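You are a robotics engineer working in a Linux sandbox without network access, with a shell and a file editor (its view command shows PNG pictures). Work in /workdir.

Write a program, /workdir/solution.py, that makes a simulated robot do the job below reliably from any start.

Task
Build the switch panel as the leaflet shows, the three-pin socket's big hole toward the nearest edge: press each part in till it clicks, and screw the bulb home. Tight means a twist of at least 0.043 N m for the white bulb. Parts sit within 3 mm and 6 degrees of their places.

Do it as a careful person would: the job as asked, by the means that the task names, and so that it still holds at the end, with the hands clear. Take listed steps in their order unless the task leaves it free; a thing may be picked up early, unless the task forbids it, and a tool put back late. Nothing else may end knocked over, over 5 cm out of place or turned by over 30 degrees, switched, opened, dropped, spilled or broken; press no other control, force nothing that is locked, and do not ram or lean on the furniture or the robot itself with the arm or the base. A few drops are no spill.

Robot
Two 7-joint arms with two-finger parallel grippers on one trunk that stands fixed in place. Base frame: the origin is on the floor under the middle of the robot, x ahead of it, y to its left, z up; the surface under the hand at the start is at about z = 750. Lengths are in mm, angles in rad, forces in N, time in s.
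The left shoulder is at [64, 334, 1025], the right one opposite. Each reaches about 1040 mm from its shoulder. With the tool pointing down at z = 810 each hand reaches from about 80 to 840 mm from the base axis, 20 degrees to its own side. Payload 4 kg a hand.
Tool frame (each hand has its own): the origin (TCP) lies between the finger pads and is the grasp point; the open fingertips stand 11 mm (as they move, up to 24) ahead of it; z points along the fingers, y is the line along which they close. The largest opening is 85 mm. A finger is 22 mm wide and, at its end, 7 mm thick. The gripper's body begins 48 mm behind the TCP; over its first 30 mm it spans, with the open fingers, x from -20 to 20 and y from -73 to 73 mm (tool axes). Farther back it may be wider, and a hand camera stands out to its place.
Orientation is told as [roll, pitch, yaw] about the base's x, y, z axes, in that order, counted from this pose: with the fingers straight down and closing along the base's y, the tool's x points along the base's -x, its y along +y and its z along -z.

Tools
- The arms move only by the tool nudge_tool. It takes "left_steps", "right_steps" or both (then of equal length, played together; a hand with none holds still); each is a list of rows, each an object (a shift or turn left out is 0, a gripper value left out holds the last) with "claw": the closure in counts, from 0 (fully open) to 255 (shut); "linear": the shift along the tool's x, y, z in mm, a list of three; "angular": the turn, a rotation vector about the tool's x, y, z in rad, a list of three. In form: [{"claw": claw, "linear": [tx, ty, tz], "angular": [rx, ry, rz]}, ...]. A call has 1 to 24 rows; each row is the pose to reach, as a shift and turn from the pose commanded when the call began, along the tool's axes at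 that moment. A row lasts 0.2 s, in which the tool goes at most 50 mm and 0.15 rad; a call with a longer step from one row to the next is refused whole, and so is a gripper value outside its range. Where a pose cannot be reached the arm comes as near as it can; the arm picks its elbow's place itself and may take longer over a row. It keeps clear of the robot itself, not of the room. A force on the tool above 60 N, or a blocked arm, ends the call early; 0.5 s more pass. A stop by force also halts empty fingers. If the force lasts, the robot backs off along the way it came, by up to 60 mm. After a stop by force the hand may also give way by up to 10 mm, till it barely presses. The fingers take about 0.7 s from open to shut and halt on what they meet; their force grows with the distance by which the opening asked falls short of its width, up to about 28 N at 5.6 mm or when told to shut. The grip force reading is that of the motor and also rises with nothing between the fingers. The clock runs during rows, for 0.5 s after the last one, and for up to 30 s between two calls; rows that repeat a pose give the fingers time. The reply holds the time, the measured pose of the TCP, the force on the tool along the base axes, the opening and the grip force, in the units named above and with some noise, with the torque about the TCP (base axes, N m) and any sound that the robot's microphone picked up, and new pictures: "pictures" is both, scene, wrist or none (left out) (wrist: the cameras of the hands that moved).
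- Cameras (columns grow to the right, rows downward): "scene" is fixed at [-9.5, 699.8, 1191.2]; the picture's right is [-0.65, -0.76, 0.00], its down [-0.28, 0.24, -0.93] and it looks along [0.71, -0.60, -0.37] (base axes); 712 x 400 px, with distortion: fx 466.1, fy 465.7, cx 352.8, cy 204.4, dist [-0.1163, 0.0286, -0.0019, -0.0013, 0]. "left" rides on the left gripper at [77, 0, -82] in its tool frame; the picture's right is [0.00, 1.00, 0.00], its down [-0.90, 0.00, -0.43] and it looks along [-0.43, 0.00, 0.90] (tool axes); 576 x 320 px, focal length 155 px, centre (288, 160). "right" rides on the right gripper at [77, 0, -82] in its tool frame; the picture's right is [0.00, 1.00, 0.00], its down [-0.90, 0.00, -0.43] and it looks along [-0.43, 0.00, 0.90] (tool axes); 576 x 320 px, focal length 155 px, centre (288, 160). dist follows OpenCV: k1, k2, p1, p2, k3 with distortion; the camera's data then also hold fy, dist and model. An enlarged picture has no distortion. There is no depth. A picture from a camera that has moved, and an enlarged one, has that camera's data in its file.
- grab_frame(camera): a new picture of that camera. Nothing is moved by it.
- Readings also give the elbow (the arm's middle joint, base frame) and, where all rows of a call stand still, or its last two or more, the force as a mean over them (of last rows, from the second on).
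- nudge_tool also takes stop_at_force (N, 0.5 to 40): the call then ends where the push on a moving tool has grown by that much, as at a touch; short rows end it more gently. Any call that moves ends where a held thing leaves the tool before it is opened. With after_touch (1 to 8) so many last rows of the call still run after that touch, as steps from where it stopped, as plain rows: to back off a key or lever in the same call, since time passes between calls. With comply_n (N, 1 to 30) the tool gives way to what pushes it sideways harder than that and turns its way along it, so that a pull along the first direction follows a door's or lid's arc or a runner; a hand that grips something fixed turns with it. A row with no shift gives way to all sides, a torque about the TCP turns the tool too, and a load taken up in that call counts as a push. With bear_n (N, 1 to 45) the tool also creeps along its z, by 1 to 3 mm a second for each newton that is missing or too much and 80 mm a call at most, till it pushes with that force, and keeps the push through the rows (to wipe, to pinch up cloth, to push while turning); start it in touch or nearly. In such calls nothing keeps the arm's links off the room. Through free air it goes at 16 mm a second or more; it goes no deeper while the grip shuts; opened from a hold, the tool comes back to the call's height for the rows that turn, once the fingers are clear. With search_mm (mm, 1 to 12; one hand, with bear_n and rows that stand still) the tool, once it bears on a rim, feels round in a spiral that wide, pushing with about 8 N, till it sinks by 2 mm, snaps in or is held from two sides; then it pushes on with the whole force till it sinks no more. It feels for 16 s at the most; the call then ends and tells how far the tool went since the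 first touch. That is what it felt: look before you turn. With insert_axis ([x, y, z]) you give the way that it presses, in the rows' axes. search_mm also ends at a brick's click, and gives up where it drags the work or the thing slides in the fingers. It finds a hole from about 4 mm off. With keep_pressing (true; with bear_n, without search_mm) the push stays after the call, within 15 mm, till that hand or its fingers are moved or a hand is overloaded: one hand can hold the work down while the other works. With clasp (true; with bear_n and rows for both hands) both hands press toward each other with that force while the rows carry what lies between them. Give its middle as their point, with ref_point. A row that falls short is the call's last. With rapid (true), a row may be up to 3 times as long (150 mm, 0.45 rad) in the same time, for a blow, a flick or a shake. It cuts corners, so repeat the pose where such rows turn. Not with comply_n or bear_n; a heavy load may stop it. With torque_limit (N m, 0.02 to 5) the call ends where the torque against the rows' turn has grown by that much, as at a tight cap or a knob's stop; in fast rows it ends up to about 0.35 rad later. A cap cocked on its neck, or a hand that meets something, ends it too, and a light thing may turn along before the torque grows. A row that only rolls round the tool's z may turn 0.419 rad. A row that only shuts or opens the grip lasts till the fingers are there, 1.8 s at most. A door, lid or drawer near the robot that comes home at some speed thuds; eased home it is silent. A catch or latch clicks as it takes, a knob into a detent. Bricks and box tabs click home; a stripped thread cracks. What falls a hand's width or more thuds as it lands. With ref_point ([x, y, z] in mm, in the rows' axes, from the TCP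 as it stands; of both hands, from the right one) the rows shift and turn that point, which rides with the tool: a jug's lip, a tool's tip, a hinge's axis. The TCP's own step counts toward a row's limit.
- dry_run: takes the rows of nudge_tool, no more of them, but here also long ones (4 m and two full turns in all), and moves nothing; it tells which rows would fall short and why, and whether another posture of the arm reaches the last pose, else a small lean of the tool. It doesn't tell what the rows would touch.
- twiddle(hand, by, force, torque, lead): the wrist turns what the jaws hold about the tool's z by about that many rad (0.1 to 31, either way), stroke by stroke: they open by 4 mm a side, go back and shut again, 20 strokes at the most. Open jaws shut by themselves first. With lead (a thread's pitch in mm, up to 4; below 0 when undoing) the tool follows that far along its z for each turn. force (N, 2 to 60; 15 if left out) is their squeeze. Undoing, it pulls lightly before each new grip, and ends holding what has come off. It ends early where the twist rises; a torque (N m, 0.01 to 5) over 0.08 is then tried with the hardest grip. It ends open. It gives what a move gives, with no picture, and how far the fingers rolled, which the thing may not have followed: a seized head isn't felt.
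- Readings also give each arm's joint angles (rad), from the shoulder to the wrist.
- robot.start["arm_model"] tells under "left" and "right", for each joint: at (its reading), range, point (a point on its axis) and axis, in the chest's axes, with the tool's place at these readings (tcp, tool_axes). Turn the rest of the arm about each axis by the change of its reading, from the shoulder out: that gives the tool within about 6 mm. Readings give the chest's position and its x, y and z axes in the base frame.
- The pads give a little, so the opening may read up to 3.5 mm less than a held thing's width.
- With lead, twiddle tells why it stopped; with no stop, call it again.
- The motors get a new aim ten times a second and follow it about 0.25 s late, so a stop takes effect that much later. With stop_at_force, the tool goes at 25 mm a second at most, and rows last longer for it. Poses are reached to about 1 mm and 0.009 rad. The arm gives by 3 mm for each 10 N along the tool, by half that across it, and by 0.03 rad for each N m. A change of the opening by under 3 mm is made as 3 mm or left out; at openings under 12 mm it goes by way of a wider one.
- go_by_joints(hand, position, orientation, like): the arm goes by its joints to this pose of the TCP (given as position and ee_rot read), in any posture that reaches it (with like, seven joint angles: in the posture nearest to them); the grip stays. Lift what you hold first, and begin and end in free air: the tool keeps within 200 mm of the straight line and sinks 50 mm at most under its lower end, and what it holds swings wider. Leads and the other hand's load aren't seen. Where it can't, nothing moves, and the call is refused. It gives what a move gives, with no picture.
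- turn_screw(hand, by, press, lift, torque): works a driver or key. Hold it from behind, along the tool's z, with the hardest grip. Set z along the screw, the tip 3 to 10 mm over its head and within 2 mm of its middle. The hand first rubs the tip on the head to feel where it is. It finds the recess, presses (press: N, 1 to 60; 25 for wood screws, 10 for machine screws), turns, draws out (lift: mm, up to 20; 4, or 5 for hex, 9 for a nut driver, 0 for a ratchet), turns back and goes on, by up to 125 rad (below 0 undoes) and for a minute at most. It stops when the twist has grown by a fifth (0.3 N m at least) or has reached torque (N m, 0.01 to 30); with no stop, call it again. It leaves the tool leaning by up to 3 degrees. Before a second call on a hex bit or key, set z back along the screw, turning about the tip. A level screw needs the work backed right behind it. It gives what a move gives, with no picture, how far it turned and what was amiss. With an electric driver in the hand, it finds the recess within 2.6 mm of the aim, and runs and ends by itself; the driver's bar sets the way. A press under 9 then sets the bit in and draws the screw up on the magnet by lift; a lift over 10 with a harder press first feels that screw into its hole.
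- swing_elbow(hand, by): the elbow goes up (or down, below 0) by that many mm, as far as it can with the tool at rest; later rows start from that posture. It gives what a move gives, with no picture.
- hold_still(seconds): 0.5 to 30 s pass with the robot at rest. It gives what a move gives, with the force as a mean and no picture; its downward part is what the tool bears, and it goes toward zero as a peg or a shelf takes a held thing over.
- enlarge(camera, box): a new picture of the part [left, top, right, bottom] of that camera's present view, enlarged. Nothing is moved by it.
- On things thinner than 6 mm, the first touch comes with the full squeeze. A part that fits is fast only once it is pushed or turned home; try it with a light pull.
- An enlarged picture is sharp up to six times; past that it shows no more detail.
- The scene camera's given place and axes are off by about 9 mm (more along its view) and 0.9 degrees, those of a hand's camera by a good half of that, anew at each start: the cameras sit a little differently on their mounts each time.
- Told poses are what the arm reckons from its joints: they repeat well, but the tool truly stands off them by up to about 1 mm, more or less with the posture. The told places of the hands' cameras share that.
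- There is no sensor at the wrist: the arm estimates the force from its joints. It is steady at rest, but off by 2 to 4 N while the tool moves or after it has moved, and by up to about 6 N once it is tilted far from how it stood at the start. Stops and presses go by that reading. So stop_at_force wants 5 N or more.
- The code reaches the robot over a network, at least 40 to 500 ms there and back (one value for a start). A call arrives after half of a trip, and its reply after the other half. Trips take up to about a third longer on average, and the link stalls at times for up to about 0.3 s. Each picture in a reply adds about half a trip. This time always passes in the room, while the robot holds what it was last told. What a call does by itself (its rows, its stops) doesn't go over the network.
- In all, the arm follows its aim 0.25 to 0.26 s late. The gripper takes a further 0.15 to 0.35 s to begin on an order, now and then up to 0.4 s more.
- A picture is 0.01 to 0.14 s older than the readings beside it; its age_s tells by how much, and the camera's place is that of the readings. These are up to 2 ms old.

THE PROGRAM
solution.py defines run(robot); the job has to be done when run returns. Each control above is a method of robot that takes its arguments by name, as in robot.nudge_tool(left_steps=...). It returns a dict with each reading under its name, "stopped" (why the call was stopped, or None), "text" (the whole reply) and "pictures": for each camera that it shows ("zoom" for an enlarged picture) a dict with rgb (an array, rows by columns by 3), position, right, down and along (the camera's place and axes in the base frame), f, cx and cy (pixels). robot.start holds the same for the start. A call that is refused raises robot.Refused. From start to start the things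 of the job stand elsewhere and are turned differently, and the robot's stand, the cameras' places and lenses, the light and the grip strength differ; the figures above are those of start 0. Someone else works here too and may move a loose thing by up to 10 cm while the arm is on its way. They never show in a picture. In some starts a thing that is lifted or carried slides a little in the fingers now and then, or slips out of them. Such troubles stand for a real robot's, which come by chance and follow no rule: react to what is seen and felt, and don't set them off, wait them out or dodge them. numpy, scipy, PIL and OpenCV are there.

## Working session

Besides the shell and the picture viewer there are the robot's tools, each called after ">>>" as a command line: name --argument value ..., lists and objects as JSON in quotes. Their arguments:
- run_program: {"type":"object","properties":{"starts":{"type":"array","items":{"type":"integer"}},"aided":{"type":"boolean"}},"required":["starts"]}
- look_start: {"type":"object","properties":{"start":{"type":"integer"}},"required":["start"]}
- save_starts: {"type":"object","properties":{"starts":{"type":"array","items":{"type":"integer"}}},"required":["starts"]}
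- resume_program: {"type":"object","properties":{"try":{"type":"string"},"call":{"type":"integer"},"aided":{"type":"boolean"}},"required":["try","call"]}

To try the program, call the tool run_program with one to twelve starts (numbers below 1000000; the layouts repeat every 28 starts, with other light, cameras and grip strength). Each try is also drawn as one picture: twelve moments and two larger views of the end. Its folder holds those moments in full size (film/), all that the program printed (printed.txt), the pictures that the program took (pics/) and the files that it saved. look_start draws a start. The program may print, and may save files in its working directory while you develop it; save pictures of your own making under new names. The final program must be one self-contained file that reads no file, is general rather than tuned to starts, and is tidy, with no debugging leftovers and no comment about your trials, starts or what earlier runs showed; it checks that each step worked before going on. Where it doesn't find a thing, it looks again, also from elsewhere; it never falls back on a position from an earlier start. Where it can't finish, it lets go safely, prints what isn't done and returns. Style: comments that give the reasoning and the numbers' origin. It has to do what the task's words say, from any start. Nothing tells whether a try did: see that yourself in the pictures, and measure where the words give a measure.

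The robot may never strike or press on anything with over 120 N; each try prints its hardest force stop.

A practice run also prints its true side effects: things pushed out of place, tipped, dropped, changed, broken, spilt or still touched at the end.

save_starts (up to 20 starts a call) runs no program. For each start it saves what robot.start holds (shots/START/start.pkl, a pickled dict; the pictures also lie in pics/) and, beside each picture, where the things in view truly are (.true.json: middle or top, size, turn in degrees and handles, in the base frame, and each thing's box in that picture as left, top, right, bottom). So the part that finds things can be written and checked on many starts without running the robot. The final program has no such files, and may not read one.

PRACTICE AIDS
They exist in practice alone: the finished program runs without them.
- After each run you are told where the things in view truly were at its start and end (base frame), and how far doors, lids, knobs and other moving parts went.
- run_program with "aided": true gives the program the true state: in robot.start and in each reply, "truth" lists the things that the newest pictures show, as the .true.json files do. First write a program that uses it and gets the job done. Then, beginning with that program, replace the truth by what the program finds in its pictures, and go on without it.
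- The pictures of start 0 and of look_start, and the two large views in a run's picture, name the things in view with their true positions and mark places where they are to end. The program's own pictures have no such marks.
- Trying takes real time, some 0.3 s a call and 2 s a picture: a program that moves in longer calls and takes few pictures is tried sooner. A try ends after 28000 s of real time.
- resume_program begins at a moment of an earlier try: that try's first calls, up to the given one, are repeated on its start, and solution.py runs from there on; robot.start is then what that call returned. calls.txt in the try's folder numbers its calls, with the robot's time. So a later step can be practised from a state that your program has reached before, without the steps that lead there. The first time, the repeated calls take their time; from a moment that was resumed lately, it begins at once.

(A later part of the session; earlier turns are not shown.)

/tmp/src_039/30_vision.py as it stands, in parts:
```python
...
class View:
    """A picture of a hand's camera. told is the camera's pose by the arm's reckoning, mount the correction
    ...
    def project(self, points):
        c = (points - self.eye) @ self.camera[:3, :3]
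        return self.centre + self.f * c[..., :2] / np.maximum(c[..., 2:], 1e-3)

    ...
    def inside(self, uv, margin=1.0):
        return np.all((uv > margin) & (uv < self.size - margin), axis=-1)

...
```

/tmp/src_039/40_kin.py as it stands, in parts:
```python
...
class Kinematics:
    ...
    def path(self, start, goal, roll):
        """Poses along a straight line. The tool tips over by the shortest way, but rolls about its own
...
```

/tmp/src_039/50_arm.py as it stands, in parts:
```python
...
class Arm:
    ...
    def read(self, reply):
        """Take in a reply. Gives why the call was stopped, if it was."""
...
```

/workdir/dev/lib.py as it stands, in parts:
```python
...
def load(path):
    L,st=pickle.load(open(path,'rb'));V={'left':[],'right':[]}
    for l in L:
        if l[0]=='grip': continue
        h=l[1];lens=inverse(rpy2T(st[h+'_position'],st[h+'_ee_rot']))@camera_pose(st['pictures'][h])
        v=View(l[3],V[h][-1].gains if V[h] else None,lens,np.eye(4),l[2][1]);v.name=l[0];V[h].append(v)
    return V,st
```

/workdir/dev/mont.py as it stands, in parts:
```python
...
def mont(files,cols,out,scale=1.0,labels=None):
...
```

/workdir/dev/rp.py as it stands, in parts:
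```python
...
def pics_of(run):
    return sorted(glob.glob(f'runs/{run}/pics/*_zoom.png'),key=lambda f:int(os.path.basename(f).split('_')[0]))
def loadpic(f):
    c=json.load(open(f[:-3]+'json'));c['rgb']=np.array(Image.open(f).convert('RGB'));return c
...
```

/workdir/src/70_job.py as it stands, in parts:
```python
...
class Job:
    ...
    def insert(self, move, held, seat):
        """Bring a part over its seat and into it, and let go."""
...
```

>>> run_program --starts '[154,155,156,157,158,162,166,169,170,171,172,173]'

```text
start 154: the program ran to its end; ended at 1331 s after 672 calls; force stops 0; side effects: none; picture: runs/040_start154/film.png
truly, at the start (base frame, mm): switch panel box middle [648.0, 60.0, 777.0], turned -90.0 degrees; white switch middle [468.0, 142.0, 762.0], turned 98.0 degrees; white switch middle [387.0, 156.0, 762.0], turned -42.0 degrees; white switch middle [503.0, 249.0, 762.0], turned -14.0 degrees; white switch middle [752.0, 309.0, 762.0], turned -79.0 degrees; white switch middle [514.0, 469.0, 762.0], turned 91.0 degrees; white switch middle [772.0, 507.0, 762.0], turned 137.0 degrees; porcelain fuse middle [774.0, 222.0, 762.0], turned 180.0 degrees; porcelain fuse middle [642.0, 443.0, 762.0], turned 24.0 degrees; porcelain fuse middle [578.0, 358.0, 762.0], turned -50.0 degrees; red indicator middle [540.0, -223.0, 762.0], turned 87.0 degrees; two-pin socket middle [491.0, -68.0, 762.0], turned -44.0 degrees; three-pin socket middle [452.0, -276.0, 762.0], turned -123.0 degrees; fan regulator middle [385.0, -173.0, 767.0], turned -20.0 degrees; batten holder middle [560.0, -310.0, 772.0], turned 29.0 degrees; blue knob middle [778.0, 25.0, 758.0], turned 113.0 degrees
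truly, at the end (base frame, mm): switch panel box middle [633.0, 112.0, 777.0], turned -92.0 degrees; white switch middle [587.0, 98.0, 791.0], turned 88.0 degrees; white switch middle [586.0, 58.0, 791.0], turned 88.0 degrees; white switch middle [588.0, 138.0, 791.0], turned -91.0 degrees; white switch middle [589.0, 178.0, 791.0], turned -91.0 degrees; white switch middle [591.0, 258.0, 791.0], turned 89.0 degrees; white switch middle [590.0, 218.0, 791.0], turned -92.0 degrees; porcelain fuse middle [676.0, 173.0, 811.0], turned 89.0 degrees; porcelain fuse middle [677.0, 215.0, 811.0], turned 88.0 degrees; porcelain fuse middle [679.0, 257.0, 811.0], turned 88.0 degrees; red indicator middle [584.0, 18.0, 790.0], turned -92.0 degrees; two-pin socket middle [583.0, -27.0, 788.0], turned 88.0 degrees; three-pin socket middle [675.0, 121.0, 788.0], turned -92.0 degrees; fan regulator middle [673.0, 59.0, 794.0], turned 88.0 degrees; batten holder middle [671.0, -15.0, 802.0], turned -92.0 degrees; blue knob middle [673.0, 59.0, 809.0], turned 3.0 degrees
Looking again: there is no room for the fuse
Looking again: the left arm was stopped on its way: stopped in row 6 (left hand): the held thing left the tool; the commanded pose is now the measured one
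The panel is built.

start 155: the program ran to its end; ended at 1428 s after 563 calls; force stops 0; side effects: none; picture: runs/040_start155/film.png
truly, at the start (base frame, mm): switch panel box middle [598.0, 10.0, 777.0], turned -90.0 degrees; white switch middle [402.0, -13.0, 762.0], turned -4.0 degrees; white switch middle [407.0, 345.0, 762.0], turned -10.0 degrees; white switch middle [759.0, 433.0, 762.0], turned -98.0 degrees; white switch middle [745.0, 218.0, 762.0], turned 161.0 degrees; white switch middle [686.0, 310.0, 762.0], turned 1.0 degrees; white switch middle [444.0, 66.0, 762.0], turned 55.0 degrees; porcelain fuse middle [510.0, 311.0, 762.0], turned 166.0 degrees; porcelain fuse middle [597.0, 276.0, 762.0], turned -113.0 degrees; porcelain fuse middle [747.0, 45.0, 762.0], turned 144.0 degrees; red indicator middle [599.0, -410.0, 762.0], turned 145.0 degrees; two-pin socket middle [585.0, -333.0, 762.0], turned -167.0 degrees; three-pin socket middle [501.0, -337.0, 762.0], turned -31.0 degrees; fan regulator middle [587.0, -255.0, 767.0], turned 73.0 degrees; batten holder middle [312.0, -64.0, 772.0], turned -142.0 degrees; blue knob middle [311.0, -302.0, 758.0], turned 169.0 degrees
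truly, at the end (base frame, mm): switch panel box middle [593.0, 12.0, 777.0], turned -88.0 degrees; white switch middle [548.0, -5.0, 791.0], turned 92.0 degrees; white switch middle [547.0, 35.0, 791.0], turned -88.0 degrees; white switch middle [545.0, 115.0, 791.0], turned -88.0 degrees; white switch middle [546.0, 75.0, 791.0], turned -88.0 degrees; white switch middle [543.0, 155.0, 791.0], turned 92.0 degrees; white switch middle [549.0, -45.0, 791.0], turned 92.0 degrees; porcelain fuse middle [632.0, 116.0, 811.0], turned 92.0 degrees; porcelain fuse middle [631.0, 159.0, 811.0], turned 91.0 degrees; porcelain fuse middle [633.0, 74.0, 811.0], turned 92.0 degrees; red indicator middle [550.0, -85.0, 790.0], turned -88.0 degrees; two-pin socket middle [551.0, -130.0, 788.0], turned 92.0 degrees; three-pin socket middle [635.0, 23.0, 788.0], turned -89.0 degrees; fan regulator middle [637.0, -39.0, 794.0], turned -88.0 degrees; batten holder middle [639.0, -113.0, 802.0], turned -180.0 degrees; blue knob middle [637.0, -39.0, 809.0], turned 80.0 degrees
The panel is built.

start 156: the program ran to its end; ended at 1338 s after 608 calls; force stops 0; side effects: none; picture: runs/040_start156/film.png
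truly, at the start (base frame, mm): switch panel box middle [505.0, 76.0, 777.0], turned -172.0 degrees; white switch middle [572.0, 237.0, 762.0], turned -120.0 degrees; white switch middle [538.0, 464.0, 762.0], turned -107.0 degrees; white switch middle [304.0, 316.0, 762.0], turned -146.0 degrees; white switch middle [739.0, 156.0, 762.0], turned -155.0 degrees; white switch middle [758.0, 430.0, 762.0], turned -121.0 degrees; white switch middle [794.0, 278.0, 762.0], turned -111.0 degrees; porcelain fuse middle [383.0, 236.0, 762.0], turned 102.0 degrees; porcelain fuse middle [668.0, 264.0, 762.0], turned 84.0 degrees; porcelain fuse middle [609.0, 387.0, 762.0], turned -149.0 degrees; red indicator middle [609.0, -172.0, 762.0], turned 85.0 degrees; two-pin socket middle [332.0, -263.0, 762.0], turned 91.0 degrees; three-pin socket middle [530.0, -127.0, 762.0], turned 21.0 degrees; fan regulator middle [415.0, -116.0, 767.0], turned -166.0 degrees; batten holder middle [603.0, -414.0, 772.0], turned 12.0 degrees; blue knob middle [687.0, -91.0, 758.0], turned -51.0 degrees
truly, at the end (base frame, mm): switch panel box middle [503.0, 77.0, 777.0], turned -172.0 degrees; white switch middle [482.0, 120.0, 791.0], turned -172.0 degrees; white switch middle [521.0, 126.0, 791.0], turned -172.0 degrees; white switch middle [442.0, 115.0, 791.0], turned -172.0 degrees; white switch middle [561.0, 132.0, 791.0], turned -172.0 degrees; white switch middle [600.0, 138.0, 791.0], turned -171.0 degrees; white switch middle [640.0, 143.0, 791.0], turned -172.0 degrees; porcelain fuse middle [571.0, 45.0, 811.0], turned -172.0 degrees; porcelain fuse middle [612.0, 50.0, 811.0], turned -171.0 degrees; porcelain fuse middle [654.0, 56.0, 811.0], turned -172.0 degrees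; red indicator middle [402.0, 110.0, 790.0], turned 8.0 degrees; two-pin socket middle [358.0, 103.0, 788.0], turned 8.0 degrees; three-pin socket middle [519.0, 37.0, 788.0], turned -172.0 degrees; fan regulator middle [457.0, 28.0, 794.0], turned -172.0 degrees; batten holder middle [384.0, 18.0, 802.0], turned -82.0 degrees; blue knob middle [457.0, 28.0, 809.0], turned 167.0 degrees
Looking again: the left arm was stopped on its way: stopped in row 22 (left hand): the held thing left the tool; the commanded pose is now the measured one
The panel is built.

start 157: the program ran to its end; ended at 1357 s after 597 calls; force stops 0; side effects: none; picture: runs/040_start157/film.png
truly, at the start (base frame, mm): switch panel box middle [598.0, -40.0, 777.0], turned -90.0 degrees; white switch middle [435.0, 125.0, 762.0], turned -57.0 degrees; white switch middle [723.0, 211.0, 762.0], turned 171.0 degrees; white switch middle [735.0, 310.0, 762.0], turned -132.0 degrees; white switch middle [554.0, 306.0, 762.0], turned 48.0 degrees; white switch middle [584.0, 219.0, 762.0], turned -127.0 degrees; white switch middle [476.0, 266.0, 762.0], turned 10.0 degrees; porcelain fuse middle [729.0, 95.0, 762.0], turned 22.0 degrees; porcelain fuse middle [835.0, 232.0, 762.0], turned 13.0 degrees; porcelain fuse middle [359.0, 245.0, 762.0], turned -1.0 degrees; red indicator middle [357.0, -93.0, 762.0], turned 19.0 degrees; two-pin socket middle [781.0, -424.0, 762.0], turned -37.0 degrees; three-pin socket middle [431.0, -294.0, 762.0], turned -46.0 degrees; fan regulator middle [560.0, -263.0, 767.0], turned -84.0 degrees; batten holder middle [612.0, -353.0, 772.0], turned -15.0 degrees; blue knob middle [569.0, -459.0, 758.0], turned -157.0 degrees
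truly, at the end (base frame, mm): switch panel box middle [595.0, -38.0, 777.0], turned -89.0 degrees; white switch middle [551.0, -94.0, 791.0], turned 91.0 degrees; white switch middle [548.0, 66.0, 791.0], turned 91.0 degrees; white switch middle [549.0, -14.0, 791.0], turned 91.0 degrees; white switch middle [550.0, -54.0, 791.0], turned 91.0 degrees; white switch middle [547.0, 106.0, 791.0], turned 91.0 degrees; white switch middle [548.0, 26.0, 791.0], turned -89.0 degrees; porcelain fuse middle [635.0, 66.0, 811.0], turned 92.0 degrees; porcelain fuse middle [634.0, 109.0, 811.0], turned 91.0 degrees; porcelain fuse middle [636.0, 25.0, 811.0], turned -89.0 degrees; red indicator middle [552.0, -134.0, 790.0], turned 91.0 degrees; two-pin socket middle [552.0, -179.0, 788.0], turned 91.0 degrees; three-pin socket middle [637.0, -27.0, 788.0], turned -89.0 degrees; fan regulator middle [638.0, -89.0, 794.0], turned 91.0 degrees; batten holder middle [640.0, -163.0, 802.0], turned -179.0 degrees; blue knob middle [638.0, -89.0, 809.0], turned 114.0 degrees
Looking again: the left arm was stopped on its way: stopped in row 4 (left hand): the held thing left the tool; the commanded pose is now the measured one
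The panel is built.

start 158: the program ran to its end; ended at 1201 s after 587 calls; force stops 0; side effects: none; picture: runs/040_start158/film.png
truly, at the start (base frame, mm): switch panel box middle [648.0, -40.0, 777.0], turned -90.0 degrees; white switch middle [480.0, 91.0, 762.0], turned -42.0 degrees; white switch middle [744.0, 290.0, 762.0], turned -161.0 degrees; white switch middle [757.0, 396.0, 762.0], turned -15.0 degrees; white switch middle [461.0, 10.0, 762.0], turned -57.0 degrees; white switch middle [627.0, 188.0, 762.0], turned -147.0 degrees; white switch middle [557.0, 278.0, 762.0], turned -147.0 degrees; porcelain fuse middle [764.0, 186.0, 762.0], turned 145.0 degrees; porcelain fuse middle [620.0, 408.0, 762.0], turned -1.0 degrees; porcelain fuse middle [442.0, 201.0, 762.0], turned -142.0 degrees; red indicator middle [558.0, -267.0, 762.0], turned 5.0 degrees; two-pin socket middle [392.0, -262.0, 762.0], turned 116.0 degrees; three-pin socket middle [638.0, -328.0, 762.0], turned -108.0 degrees; fan regulator middle [432.0, -85.0, 767.0], turned -1.0 degrees; batten holder middle [384.0, -375.0, 772.0], turned 1.0 degrees; blue knob middle [542.0, -372.0, 758.0], turned -100.0 degrees
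truly, at the end (base frame, mm): switch panel box middle [646.0, -39.0, 777.0], turned -90.0 degrees; white switch middle [600.0, 65.0, 791.0], turned -90.0 degrees; white switch middle [601.0, -15.0, 791.0], turned -90.0 degrees; white switch middle [601.0, -55.0, 791.0], turned 91.0 degrees; white switch middle [600.0, 25.0, 791.0], turned -89.0 degrees; white switch middle [601.0, -95.0, 791.0], turned 90.0 degrees; white switch middle [600.0, 105.0, 791.0], turned 90.0 degrees; porcelain fuse middle [688.0, 64.0, 811.0], turned 90.0 degrees; porcelain fuse middle [688.0, 22.0, 811.0], turned 90.0 degrees; porcelain fuse middle [687.0, 106.0, 811.0], turned 90.0 degrees; red indicator middle [601.0, -135.0, 790.0], turned -90.0 degrees; two-pin socket middle [601.0, -180.0, 788.0], turned -90.0 degrees; three-pin socket middle [688.0, -29.0, 788.0], turned -90.0 degrees; fan regulator middle [689.0, -91.0, 794.0], turned 90.0 degrees; batten holder middle [689.0, -165.0, 802.0], turned 179.0 degrees; blue knob middle [689.0, -91.0, 809.0], turned -25.0 degrees
Looking again: the white switch isn't where it was seen
The panel is built.

start 162: the program ran to its end; ended at 1287 s after 674 calls; force stops 0; side effects: none; picture: runs/040_start162/film.png
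truly, at the start (base frame, mm): switch panel box middle [566.0, 92.0, 777.0], turned -90.0 degrees; white switch middle [744.0, 376.0, 762.0], turned -31.0 degrees; white switch middle [407.0, 380.0, 762.0], turned -125.0 degrees; white switch middle [502.0, 467.0, 762.0], turned -28.0 degrees; white switch middle [709.0, 107.0, 762.0], turned 100.0 degrees; white switch middle [383.0, 31.0, 762.0], turned -124.0 degrees; white switch middle [640.0, 472.0, 762.0], turned -114.0 degrees; porcelain fuse middle [665.0, 388.0, 762.0], turned 50.0 degrees; porcelain fuse middle [829.0, 372.0, 762.0], turned -132.0 degrees; porcelain fuse middle [296.0, 205.0, 762.0], turned 28.0 degrees; red indicator middle [421.0, -195.0, 762.0], turned -70.0 degrees; two-pin socket middle [368.0, -278.0, 762.0], turned -154.0 degrees; three-pin socket middle [538.0, -351.0, 762.0], turned 91.0 degrees; fan regulator middle [615.0, -233.0, 767.0], turned 163.0 degrees; batten holder middle [661.0, -376.0, 772.0], turned -17.0 degrees; blue knob middle [317.0, -197.0, 758.0], turned -95.0 degrees
truly, at the end (base frame, mm): switch panel box middle [566.0, 92.0, 777.0], turned -90.0 degrees; white switch middle [521.0, 36.0, 791.0], turned 90.0 degrees; white switch middle [520.0, 76.0, 791.0], turned 90.0 degrees; white switch middle [520.0, 236.0, 791.0], turned 90.0 degrees; white switch middle [520.0, 196.0, 791.0], turned -90.0 degrees; white switch middle [520.0, 156.0, 791.0], turned -90.0 degrees; white switch middle [520.0, 116.0, 791.0], turned -90.0 degrees; porcelain fuse middle [607.0, 238.0, 811.0], turned 90.0 degrees; porcelain fuse middle [608.0, 154.0, 811.0], turned 91.0 degrees; porcelain fuse middle [608.0, 196.0, 811.0], turned 91.0 degrees; red indicator middle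 [521.0, -4.0, 790.0], turned -90.0 degrees; two-pin socket middle [521.0, -49.0, 788.0], turned 90.0 degrees; three-pin socket middle [608.0, 102.0, 788.0], turned -90.0 degrees; fan regulator middle [608.0, 40.0, 794.0], turned 90.0 degrees; batten holder middle [609.0, -34.0, 802.0], turned -180.0 degrees; blue knob middle [608.0, 40.0, 809.0], turned 175.0 degrees
Looking again: the fingers met something over the fuse
Looking again: the right arm was stopped on its way: stopped in row 8 (right hand): the held thing left the tool; the commanded pose is now the measured one
Looking again: the right arm was stopped on its way: stopped in row 6 (right hand): the held thing left the tool; the commanded pose is now the measured one
The panel is built.

start 166: the program ran to its end; ended at 1212 s after 577 calls; force stops 0; side effects: none; picture: runs/040_start166/film.png
truly, at the start (base frame, mm): switch panel box middle [598.0, -90.0, 777.0], turned -90.0 degrees; white switch middle [711.0, 196.0, 762.0], turned -149.0 degrees; white switch middle [543.0, 261.0, 762.0], turned -78.0 degrees; white switch middle [633.0, 164.0, 762.0], turned -105.0 degrees; white switch middle [737.0, 10.0, 762.0], turned -133.0 degrees; white switch middle [372.0, 150.0, 762.0], turned -4.0 degrees; white switch middle [429.0, 56.0, 762.0], turned 128.0 degrees; porcelain fuse middle [453.0, -103.0, 762.0], turned -111.0 degrees; porcelain fuse middle [426.0, -28.0, 762.0], turned -116.0 degrees; porcelain fuse middle [527.0, 157.0, 762.0], turned 85.0 degrees; red indicator middle [395.0, -512.0, 762.0], turned -65.0 degrees; two-pin socket middle [553.0, -320.0, 762.0], turned -116.0 degrees; three-pin socket middle [582.0, -497.0, 762.0], turned 169.0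 degrees; fan regulator middle [453.0, -290.0, 767.0], turned 27.0 degrees; batten holder middle [835.0, -455.0, 772.0], turned -68.0 degrees; blue knob middle [483.0, -515.0, 758.0], turned -72.0 degrees
truly, at the end (base frame, mm): switch panel box middle [598.0, -90.0, 777.0], turned -90.0 degrees; white switch middle [552.0, -145.0, 791.0], turned -90.0 degrees; white switch middle [552.0, -105.0, 791.0], turned 90.0 degrees; white switch middle [553.0, 55.0, 791.0], turned 90.0 degrees; white switch middle [552.0, 15.0, 791.0], turned -90.0 degrees; white switch middle [552.0, -65.0, 791.0], turned -90.0 degrees; white switch middle [552.0, -25.0, 791.0], turned -90.0 degrees; porcelain fuse middle [640.0, -27.0, 811.0], turned -90.0 degrees; porcelain fuse middle [640.0, 15.0, 811.0], turned -90.0 degrees; porcelain fuse middle [640.0, 56.0, 811.0], turned 90.0 degrees; red indicator middle [552.0, -185.0, 791.0], turned -90.0 degrees; two-pin socket middle [552.0, -230.0, 788.0], turned 90.0 degrees; three-pin socket middle [640.0, -80.0, 788.0], turned -90.0 degrees; fan regulator middle [640.0, -142.0, 794.0], turned -90.0 degrees; batten holder middle [640.0, -216.0, 802.0], turned -90.0 degrees; blue knob middle [640.0, -142.0, 809.0], turned -163.0 degrees
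Looking again: the three-pin socket isn't in the fingers
The panel is built.

start 169: the program ran to its end; ended at 1081 s after 523 calls; force stops 0; side effects: none; picture: runs/040_start169/film.png
truly, at the start (base frame, mm): switch panel box middle [598.0, -40.0, 777.0], turned -90.0 degrees; white switch middle [424.0, -47.0, 762.0], turned -159.0 degrees; white switch middle [734.0, 167.0, 762.0], turned -107.0 degrees; white switch middle [392.0, 50.0, 762.0], turned -80.0 degrees; white switch middle [569.0, 202.0, 762.0], turned 48.0 degrees; white switch middle [580.0, 309.0, 762.0], turned 176.0 degrees; white switch middle [511.0, 338.0, 762.0], turned 96.0 degrees; porcelain fuse middle [742.0, 9.0, 762.0], turned 42.0 degrees; porcelain fuse middle [839.0, 263.0, 762.0], turned -38.0 degrees; porcelain fuse middle [737.0, 254.0, 762.0], turned -43.0 degrees; red indicator middle [412.0, -245.0, 762.0], turned -108.0 degrees; two-pin socket middle [461.0, -168.0, 762.0], turned -80.0 degrees; three-pin socket middle [363.0, -369.0, 762.0], turned -137.0 degrees; fan regulator middle [738.0, -153.0, 767.0], turned -120.0 degrees; batten holder middle [452.0, -331.0, 772.0], turned -96.0 degrees; blue knob middle [573.0, -339.0, 758.0], turned -28.0 degrees
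truly, at the end (base frame, mm): switch panel box middle [598.0, -38.0, 777.0], turned -90.0 degrees; white switch middle [553.0, 28.0, 791.0], turned -90.0 degrees; white switch middle [553.0, -12.0, 791.0], turned -90.0 degrees; white switch middle [552.0, -92.0, 791.0], turned 90.0 degrees; white switch middle [552.0, -52.0, 791.0], turned 90.0 degrees; white switch middle [553.0, 108.0, 791.0], turned 90.0 degrees; white switch middle [553.0, 68.0, 791.0], turned 90.0 degrees; porcelain fuse middle [640.0, 66.0, 811.0], turned 89.0 degrees; porcelain fuse middle [641.0, 108.0, 811.0], turned 90.0 degrees; red indicator middle [552.0, -132.0, 790.0], turned -90.0 degrees; two-pin socket middle [552.0, -177.0, 788.0], turned -90.0 degrees; three-pin socket middle [640.0, -28.0, 788.0], turned -90.0 degrees; fan regulator middle [640.0, -90.0, 794.0], turned -90.0 degrees; batten holder middle [640.0, -164.0, 802.0], turned 179.0 degrees; blue knob middle [640.0, -90.0, 809.0], turned -118.0 degrees; white bulb middle [640.0, -164.0, 841.0], turned -75.0 degrees
The panel is built.

start 170: the program ran to its end; ended at 1137 s after 516 calls; force stops 0; side effects: none; picture: runs/040_start170/film.png
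truly, at the start (base frame, mm): switch panel box middle [598.0, 10.0, 777.0], turned -90.0 degrees; white switch middle [599.0, 243.0, 762.0], turned -57.0 degrees; white switch middle [389.0, 421.0, 762.0], turned 121.0 degrees; white switch middle [731.0, 233.0, 762.0], turned 104.0 degrees; white switch middle [439.0, 225.0, 762.0], turned -90.0 degrees; white switch middle [387.0, 49.0, 762.0], turned 152.0 degrees; white switch middle [741.0, 420.0, 762.0], turned 169.0 degrees; porcelain fuse middle [739.0, 29.0, 762.0], turned 61.0 degrees; porcelain fuse middle [377.0, 153.0, 762.0], turned 151.0 degrees; porcelain fuse middle [543.0, 367.0, 762.0], turned -28.0 degrees; red indicator middle [464.0, -172.0, 762.0], turned 162.0 degrees; two-pin socket middle [353.0, -357.0, 762.0], turned -174.0 degrees; three-pin socket middle [329.0, -114.0, 762.0], turned -67.0 degrees; fan regulator middle [712.0, -436.0, 767.0], turned -163.0 degrees; batten holder middle [879.0, -280.0, 772.0], turned -35.0 degrees; blue knob middle [750.0, -140.0, 758.0], turned -111.0 degrees
truly, at the end (base frame, mm): switch panel box middle [597.0, 10.0, 777.0], turned -90.0 degrees; white switch middle [552.0, -5.0, 791.0], turned 90.0 degrees; white switch middle [550.0, 155.0, 791.0], turned 90.0 degrees; white switch middle [551.0, 115.0, 791.0], turned -90.0 degrees; white switch middle [552.0, -45.0, 791.0], turned 91.0 degrees; white switch middle [551.0, 75.0, 791.0], turned -89.0 degrees; white switch middle [551.0, 35.0, 791.0], turned -90.0 degrees; porcelain fuse middle [639.0, 72.0, 811.0], turned 90.0 degrees; porcelain fuse middle [638.0, 115.0, 811.0], turned 91.0 degrees; porcelain fuse middle [638.0, 156.0, 811.0], turned -90.0 degrees; red indicator middle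 [552.0, -85.0, 791.0], turned -89.0 degrees; two-pin socket middle [552.0, -130.0, 788.0], turned 90.0 degrees; three-pin socket middle [639.0, 20.0, 788.0], turned -90.0 degrees; fan regulator middle [640.0, -42.0, 794.0], turned 91.0 degrees; batten holder middle [640.0, -116.0, 802.0], turned -90.0 degrees; blue knob middle [640.0, -42.0, 809.0], turned 159.0 degrees
The panel is built.

start 171: the program ran to its end; ended at 997 s after 508 calls; force stops 0; side effects: none; picture: runs/040_start171/film.png
truly, at the start (base frame, mm): switch panel box middle [598.0, -90.0, 777.0], turned -90.0 degrees; white switch middle [368.0, -17.0, 762.0], turned -124.0 degrees; white switch middle [325.0, 82.0, 762.0], turned 159.0 degrees; white switch middle [397.0, 225.0, 762.0], turned -66.0 degrees; white switch middle [817.0, 256.0, 762.0], turned 31.0 degrees; white switch middle [648.0, 151.0, 762.0], turned -127.0 degrees; white switch middle [528.0, 132.0, 762.0], turned 133.0 degrees; porcelain fuse middle [625.0, 365.0, 762.0], turned 156.0 degrees; porcelain fuse middle [597.0, 244.0, 762.0], turned 166.0 degrees; porcelain fuse middle [734.0, 185.0, 762.0], turned 107.0 degrees; red indicator middle [291.0, -185.0, 762.0], turned -161.0 degrees; two-pin socket middle [466.0, -90.0, 762.0], turned 143.0 degrees; three-pin socket middle [327.0, -479.0, 762.0], turned -8.0 degrees; fan regulator middle [604.0, -307.0, 767.0], turned -93.0 degrees; batten holder middle [581.0, -446.0, 772.0], turned 58.0 degrees; blue knob middle [713.0, -512.0, 758.0], turned 142.0 degrees
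truly, at the end (base frame, mm): switch panel box middle [598.0, -90.0, 777.0], turned -90.0 degrees; white switch middle [552.0, -105.0, 791.0], turned 90.0 degrees; white switch middle [552.0, -25.0, 791.0], turned -90.0 degrees; white switch middle [552.0, 15.0, 791.0], turned 90.0 degrees; white switch middle [552.0, 55.0, 791.0], turned 90.0 degrees; white switch middle [552.0, -145.0, 791.0], turned 90.0 degrees; white switch middle [552.0, -65.0, 791.0], turned -90.0 degrees; porcelain fuse middle [640.0, 14.0, 811.0], turned 90.0 degrees; porcelain fuse middle [640.0, -28.0, 811.0], turned 90.0 degrees; porcelain fuse middle [640.0, 56.0, 811.0], turned 90.0 degrees; red indicator middle [552.0, -185.0, 790.0], turned -90.0 degrees; two-pin socket middle [552.0, -230.0, 788.0], turned 90.0 degrees; three-pin socket middle [640.0, -80.0, 788.0], turned -90.0 degrees; fan regulator middle [640.0, -142.0, 794.0], turned 90.0 degrees; batten holder middle [640.0, -216.0, 802.0], turned -90.0 degrees; blue knob middle [640.0, -142.0, 809.0], turned 51.0 degrees
The panel is built.

start 172: the program ran to its end; ended at 1121 s after 534 calls; force stops 0; side effects: none; picture: runs/040_start172/film.png
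truly, at the start (base frame, mm): switch panel box middle [598.0, -90.0, 777.0], turned -90.0 degrees; white switch middle [461.0, -72.0, 762.0], turned -16.0 degrees; white switch middle [342.0, 102.0, 762.0], turned -13.0 degrees; white switch middle [760.0, 323.0, 762.0], turned -58.0 degrees; white switch middle [420.0, 49.0, 762.0], turned 116.0 degrees; white switch middle [504.0, 253.0, 762.0], turned -170.0 degrees; white switch middle [522.0, 184.0, 762.0], turned 114.0 degrees; porcelain fuse middle [551.0, 341.0, 762.0], turned 139.0 degrees; porcelain fuse middle [597.0, 195.0, 762.0], turned -11.0 degrees; porcelain fuse middle [753.0, 174.0, 762.0], turned 57.0 degrees; red indicator middle [356.0, -135.0, 762.0], turned 107.0 degrees; two-pin socket middle [504.0, -497.0, 762.0], turned -95.0 degrees; three-pin socket middle [846.0, -375.0, 762.0], turned -18.0 degrees; fan regulator middle [741.0, -169.0, 767.0], turned 121.0 degrees; batten holder middle [496.0, -348.0, 772.0], turned 158.0 degrees; blue knob middle [385.0, -70.0, 758.0], turned -163.0 degrees
truly, at the end (base frame, mm): switch panel box middle [595.0, -89.0, 777.0], turned -89.0 degrees; white switch middle [549.0, -65.0, 791.0], turned -89.0 degrees; white switch middle [549.0, 15.0, 791.0], turned 91.0 degrees; white switch middle [550.0, -105.0, 791.0], turned 91.0 degrees; white switch middle [549.0, -25.0, 791.0], turned -89.0 degrees; white switch middle [548.0, 55.0, 791.0], turned 91.0 degrees; white switch middle [550.0, -145.0, 791.0], turned -89.0 degrees; porcelain fuse middle [636.0, 57.0, 811.0], turned -89.0 degrees; porcelain fuse middle [636.0, 15.0, 811.0], turned 91.0 degrees; porcelain fuse middle [637.0, -27.0, 811.0], turned 91.0 degrees; red indicator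 middle [551.0, -185.0, 790.0], turned -89.0 degrees; two-pin socket middle [551.0, -230.0, 788.0], turned 91.0 degrees; three-pin socket middle [637.0, -79.0, 788.0], turned -89.0 degrees; fan regulator middle [638.0, -141.0, 794.0], turned 91.0 degrees; batten holder middle [639.0, -215.0, 802.0], turned -89.0 degrees; blue knob middle [638.0, -141.0, 809.0], turned 138.0 degrees
The panel is built.

start 173: the program ran to its end; ended at 1184 s after 542 calls; force stops 0; side effects: none; picture: runs/040_start173/film.png
truly, at the start (base frame, mm): switch panel box middle [648.0, 60.0, 777.0], turned -90.0 degrees; white switch middle [599.0, 278.0, 762.0], turned -158.0 degrees; white switch middle [546.0, 367.0, 762.0], turned -54.0 degrees; white switch middle [691.0, 424.0, 762.0], turned -109.0 degrees; white switch middle [862.0, 360.0, 762.0], turned 146.0 degrees; white switch middle [521.0, 459.0, 762.0], turned 135.0 degrees; white switch middle [782.0, 198.0, 762.0], turned -26.0 degrees; porcelain fuse middle [508.0, 209.0, 762.0], turned 111.0 degrees; porcelain fuse middle [408.0, 361.0, 762.0], turned 36.0 degrees; porcelain fuse middle [695.0, 316.0, 762.0], turned -64.0 degrees; red indicator middle [732.0, -369.0, 762.0], turned -57.0 degrees; two-pin socket middle [673.0, -256.0, 762.0], turned 170.0 degrees; three-pin socket middle [512.0, 8.0, 762.0], turned 5.0 degrees; fan regulator middle [876.0, -267.0, 767.0], turned -178.0 degrees; batten holder middle [468.0, -225.0, 772.0], turned 124.0 degrees; blue knob middle [782.0, 47.0, 758.0], turned 133.0 degrees
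truly, at the end (base frame, mm): switch panel box middle [648.0, 60.0, 777.0], turned -90.0 degrees; white switch middle [603.0, 165.0, 791.0], turned -90.0 degrees; white switch middle [602.0, 45.0, 791.0], turned 90.0 degrees; white switch middle [602.0, 5.0, 791.0], turned 90.0 degrees; white switch middle [603.0, 85.0, 791.0], turned -90.0 degrees; white switch middle [603.0, 205.0, 791.0], turned 90.0 degrees; white switch middle [603.0, 125.0, 791.0], turned -90.0 degrees; porcelain fuse middle [690.0, 122.0, 811.0], turned 90.0 degrees; porcelain fuse middle [690.0, 206.0, 811.0], turned -90.0 degrees; porcelain fuse middle [690.0, 164.0, 811.0], turned 90.0 degrees; red indicator middle [602.0, -35.0, 790.0], turned -90.0 degrees; two-pin socket middle [602.0, -80.0, 788.0], turned 90.0 degrees; three-pin socket middle [690.0, 70.0, 788.0], turned -90.0 degrees; fan regulator middle [690.0, 8.0, 794.0], turned -90.0 degrees; batten holder middle [690.0, -66.0, 802.0], turned 1.0 degrees; blue knob middle [690.0, 8.0, 809.0], turned 58.0 degrees
The panel is built.
```

```bash
cd /workdir && cat dev/ends.py && python3 dev/ends.py 040; ls runs/040_start154 runs/040_start154/film; grep -v "enlarge" runs/040_start154/calls.txt | head -70 | cut -c1-170
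```

```text
import sys,glob,os,cv2,numpy as np
sys.path.insert(0,'dev');from mont import mont
runs=sorted(glob.glob('runs/%s_*'%sys.argv[1]));ims=[];lab=[]
for r in runs:
    F=sorted(glob.glob(r+'/pics/*_zoom.png'),key=lambda f:int(os.path.basename(f).split('_')[0]))
    ims.append(cv2.imread(F[-2]));lab.append(r[-8:])
mont(ims,3,'view/m.png',0.85,lab)
runs/040_start154:
calls.txt
film
film.png
pics
printed.txt
solution.py

runs/040_start154/film:
00_0s.png
01_38s.png
02_97s.png
03_139s.png
04_208s.png
05_298s.png
06_472s.png
07_649s.png
08_843s.png
09_1000s.png
10_1176s.png
11_1331s.png
1 2.6 s swing_elbow
2 8.0 s nudge_tool
3 9.7 s nudge_tool
4 15.1 s nudge_tool
5 16.7 s nudge_tool
6 17.8 s nudge_tool
10 20.9 s nudge_tool
14 24.3 s nudge_tool
18 27.2 s nudge_tool
22 31.0 s nudge_tool
23 32.0 s nudge_tool
27 35.1 s nudge_tool
31 38.3 s nudge_tool
35 41.1 s nudge_tool
39 47.6 s nudge_tool
41 52.9 s nudge_tool
43 57.5 s nudge_tool
44 61.1 s nudge_tool
46 66.3 s nudge_tool
48 91.3 s nudge_tool
50 92.9 s nudge_tool
51 95.0 s nudge_tool
52 96.9 s nudge_tool
53 98.9 s nudge_tool
54 101.1 s swing_elbow
55 104.7 s nudge_tool
57 106.3 s nudge_tool
58 107.3 s nudge_tool
59 108.7 s nudge_tool
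60 109.9 s nudge_tool
61 111.5 s nudge_tool
62 116.3 s nudge_tool
63 117.5 s nudge_tool
67 120.7 s nudge_tool
71 124.2 s nudge_tool
75 127.0 s nudge_tool
79 131.0 s nudge_tool
80 132.1 s nudge_tool
84 135.2 s nudge_tool
88 138.6 s nudge_tool
92 141.6 s nudge_tool
96 147.7 s nudge_tool
98 152.9 s nudge_tool
100 157.4 s nudge_tool
101 160.6 s nudge_tool
103 165.9 s nudge_tool
105 183.3 s nudge_tool
106 185.1 s nudge_tool
108 187.6 s swing_elbow
109 189.5 s nudge_tool
111 195.0 s nudge_tool
113 196.7 s nudge_tool
114 198.7 s nudge_tool
115 200.7 s nudge_tool
116 202.7 s nudge_tool
117 208.1 s nudge_tool
118 210.5 s nudge_tool
120 212.6 s nudge_tool
121 214.2 s nudge_tool
122 215.8 s nudge_tool
123 217.8 s nudge_tool
124 220.4 s swing_elbow
125 223.3 s nudge_tool
127 225.1 s nudge_tool
128 227.1 s nudge_tool
129 229.0 s nudge_tool
130 231.1 s nudge_tool
131 236.5 s nudge_tool
132 238.8 s nudge_tool
135 241.2 s nudge_tool
```

View /workdir/view/m.png

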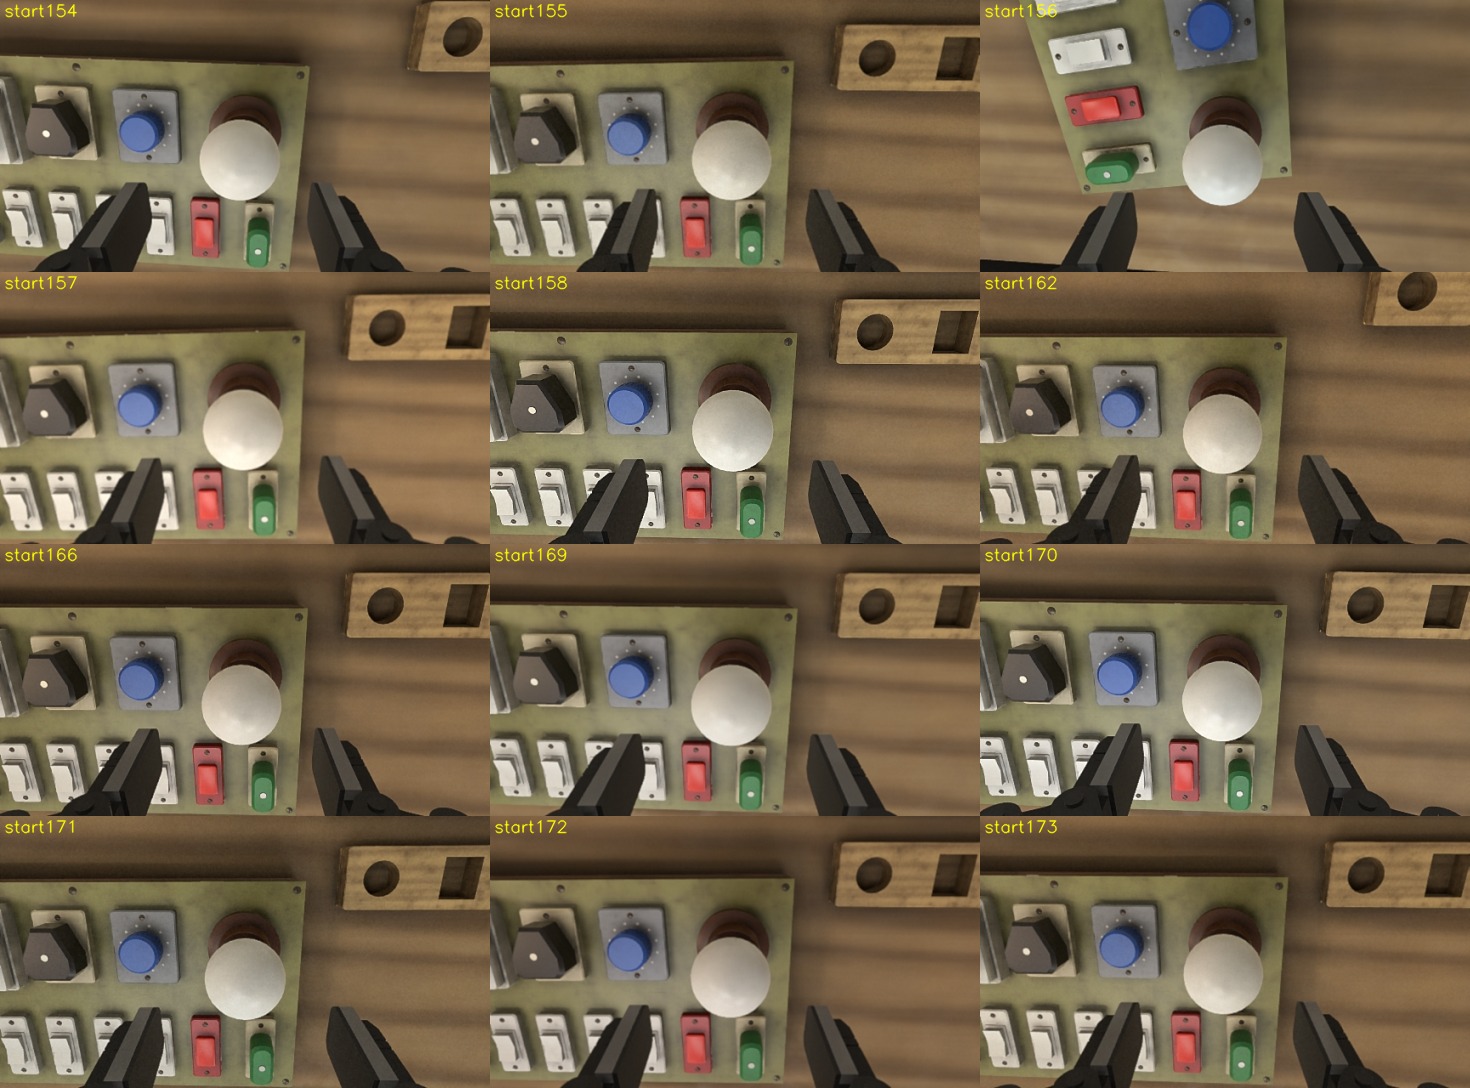

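```bash
cd /workdir && python3 - <<'EOF'
import cv2,glob,sys,os,json,numpy as np
sys.path.insert(0,'dev');from mont import mont
a=[cv2.imread(f'runs/040_start{n}/film.png') for n in (169,156)]
print(a[0].shape)
h=a[0].shape[0]
F=sorted(glob.glob('runs/040_start154/film/*.png'))[:6]
ims=[cv2.imread(f) for f in F];print(ims[0].shape)
mont(ims,3,'view/m.png',0.7,[os.path.basename(f) for f in F])
cv2.imwrite('view/n.png',cv2.resize(np.vstack([x[int(h*.6):] for x in a]),None,fx=.8,fy=.8,interpolation=cv2.INTER_AREA))
EOF
```

```text
(1000, 1280, 3)
(400, 640, 3)
```

View /workdir/view/m.png

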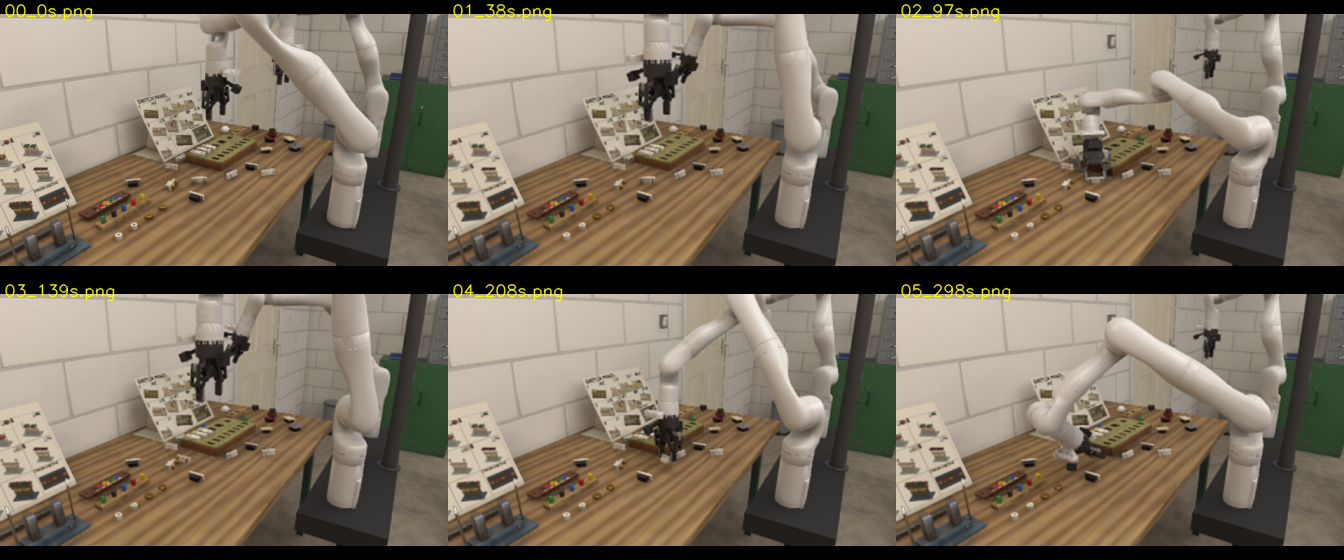

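View /workdir/view/n.png

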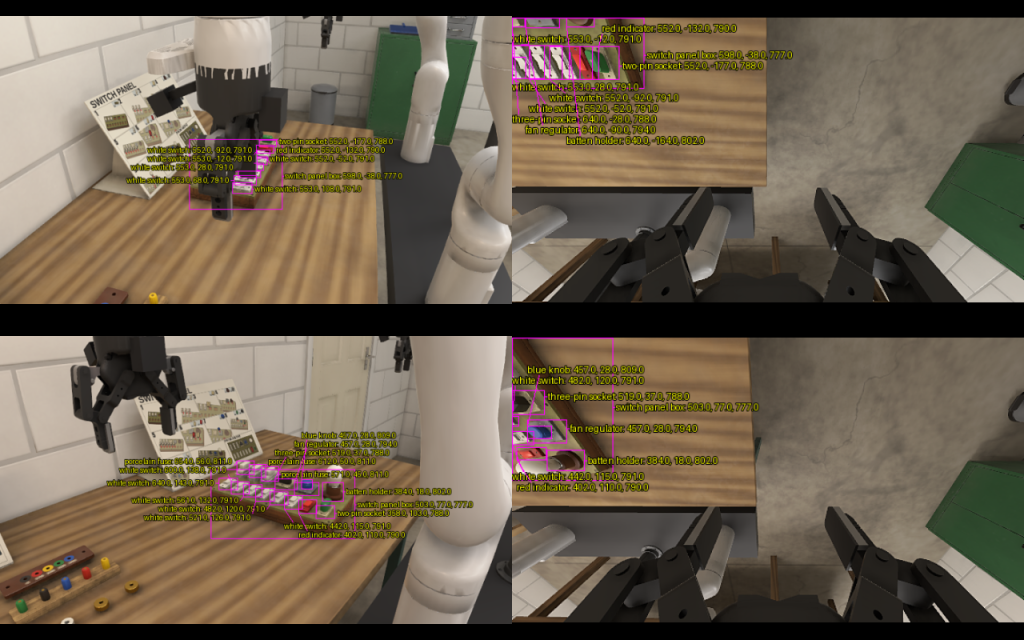

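```bash
cd /workdir && cat > /tmp/c.py <<'EOF'
exec(open('/workdir/dev/rp.py').read())
F=pics_of('040_start154');ims=[];lab=[]
for i in (27,28,29,30):
    c=json.load(open(F[i][:-3]+'json'));print(i,np.round(c['position']));ims.append(cv2.imread(F[i]));lab.append('154 pic %d'%i)
f=cv2.imread('runs/040_start154/film/02_97s.png');g=cv2.imread('runs/040_start154/film/01_38s.png');h=cv2.imread('runs/040_start154/film/03_139s.png')
for x,l in((g,'38s'),(f,'97s'),(h,'139s')): ims.append(cv2.resize(x[170:290,220:436],(576,320),interpolation=cv2.INTER_CUBIC));lab.append(l)
F=pics_of('040_start169')
for f in F[::-1]:
    c=loadpic(f);v=View(c,np.ones(3),np.eye(4),np.eye(4),85)
    if v.inside(v.project(np.array([[640,24,811.],[640,108,811]])),40).all(): ims.append(cv2.imread(f));lab.append('169 '+os.path.basename(f));break
mont(ims,4,'view/m.png',0.65,lab)
EOF
python3 /tmp/c.py; ls runs/040_start169/pics | tail -2
```

```text
27 [638. 183. 989.]
28 [578. 359. 942.]
29 [587. 408. 803.]
30 [ 496.  520. 1151.]
573_zoom.json
573_zoom.png
```

View /workdir/view/m.png

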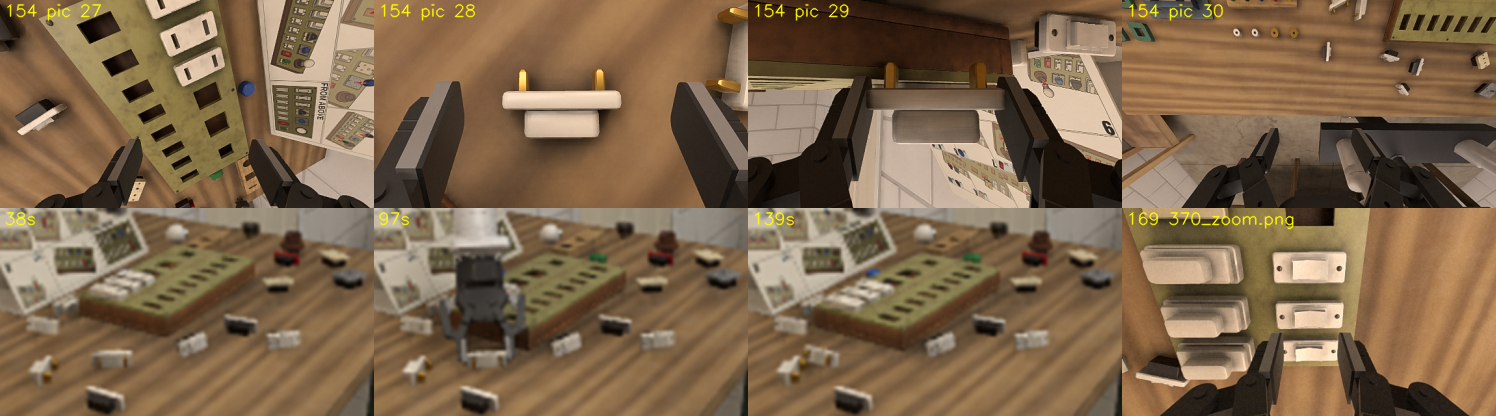

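```bash
cd /workdir && grep -n -i -E "\b(trial|run [0-9]|start [0-9]|earlier run|debug|truth|aided|pickle|open\(|imwrite|TODO:)" solution.py | head; grep -n "print(" solution.py; sed -n 1,32p solution.py; python3 - <<'EOF'
import ast,re
s=open('/workdir/solution.py').read();t=ast.parse(s)
names=[n.name for n in ast.walk(t) if isinstance(n,(ast.FunctionDef,ast.ClassDef))]+[x.id for n in t.body if isinstance(n,ast.Assign) for tt in n.targets for x in ast.walk(tt) if isinstance(x,ast.Name)]+[a.asname or a.name for n in t.body if isinstance(n,(ast.Import,ast.ImportFrom)) for a in n.names]
print('unused:',[n for n in names if len(re.findall(r'\b'+n+r'\b',s))<2])
EOF
```

```text
1986:            print("Looking again:", trouble)
1993:    print("Not done: " + ", ".join(kind.name for kind, _ in job.todo) if job.todo else "The panel is built.")
"""Build the switch panel as its leaflet shows.

The hand cameras look the table over, and models of the panel and of the parts are fitted to the pictures.
Then, in the leaflet's order, each part is looked at closely, taken, looked at again in the fingers and
against its seat, lowered in by touch and pushed till it clicks. A part that lies the wrong way for its seat
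is set down and taken anew. The bulb is turned in till it is tight and is seen to be down its thread.

Each step checks its outcome and raises Trouble if that is amiss. The hands then put back what they hold and
the table is looked over again, so that a part that was moved, or that slipped or fell, is found anew.

Lengths are in mm, angles in rad and forces in N, in the base frame unless said otherwise.
"""

import re
from collections import namedtuple
from contextlib import suppress
from functools import lru_cache
from itertools import chain, product

import cv2
import numpy as np
from scipy import ndimage
from scipy.spatial import ConvexHull
from scipy.spatial.transform import Rotation

# ----------------------------------------------------------------------------------------------
# Poses: 4 x 4 matrices, in mm
# ----------------------------------------------------------------------------------------------

X, Y, Z = np.eye(3)


unused: []
```

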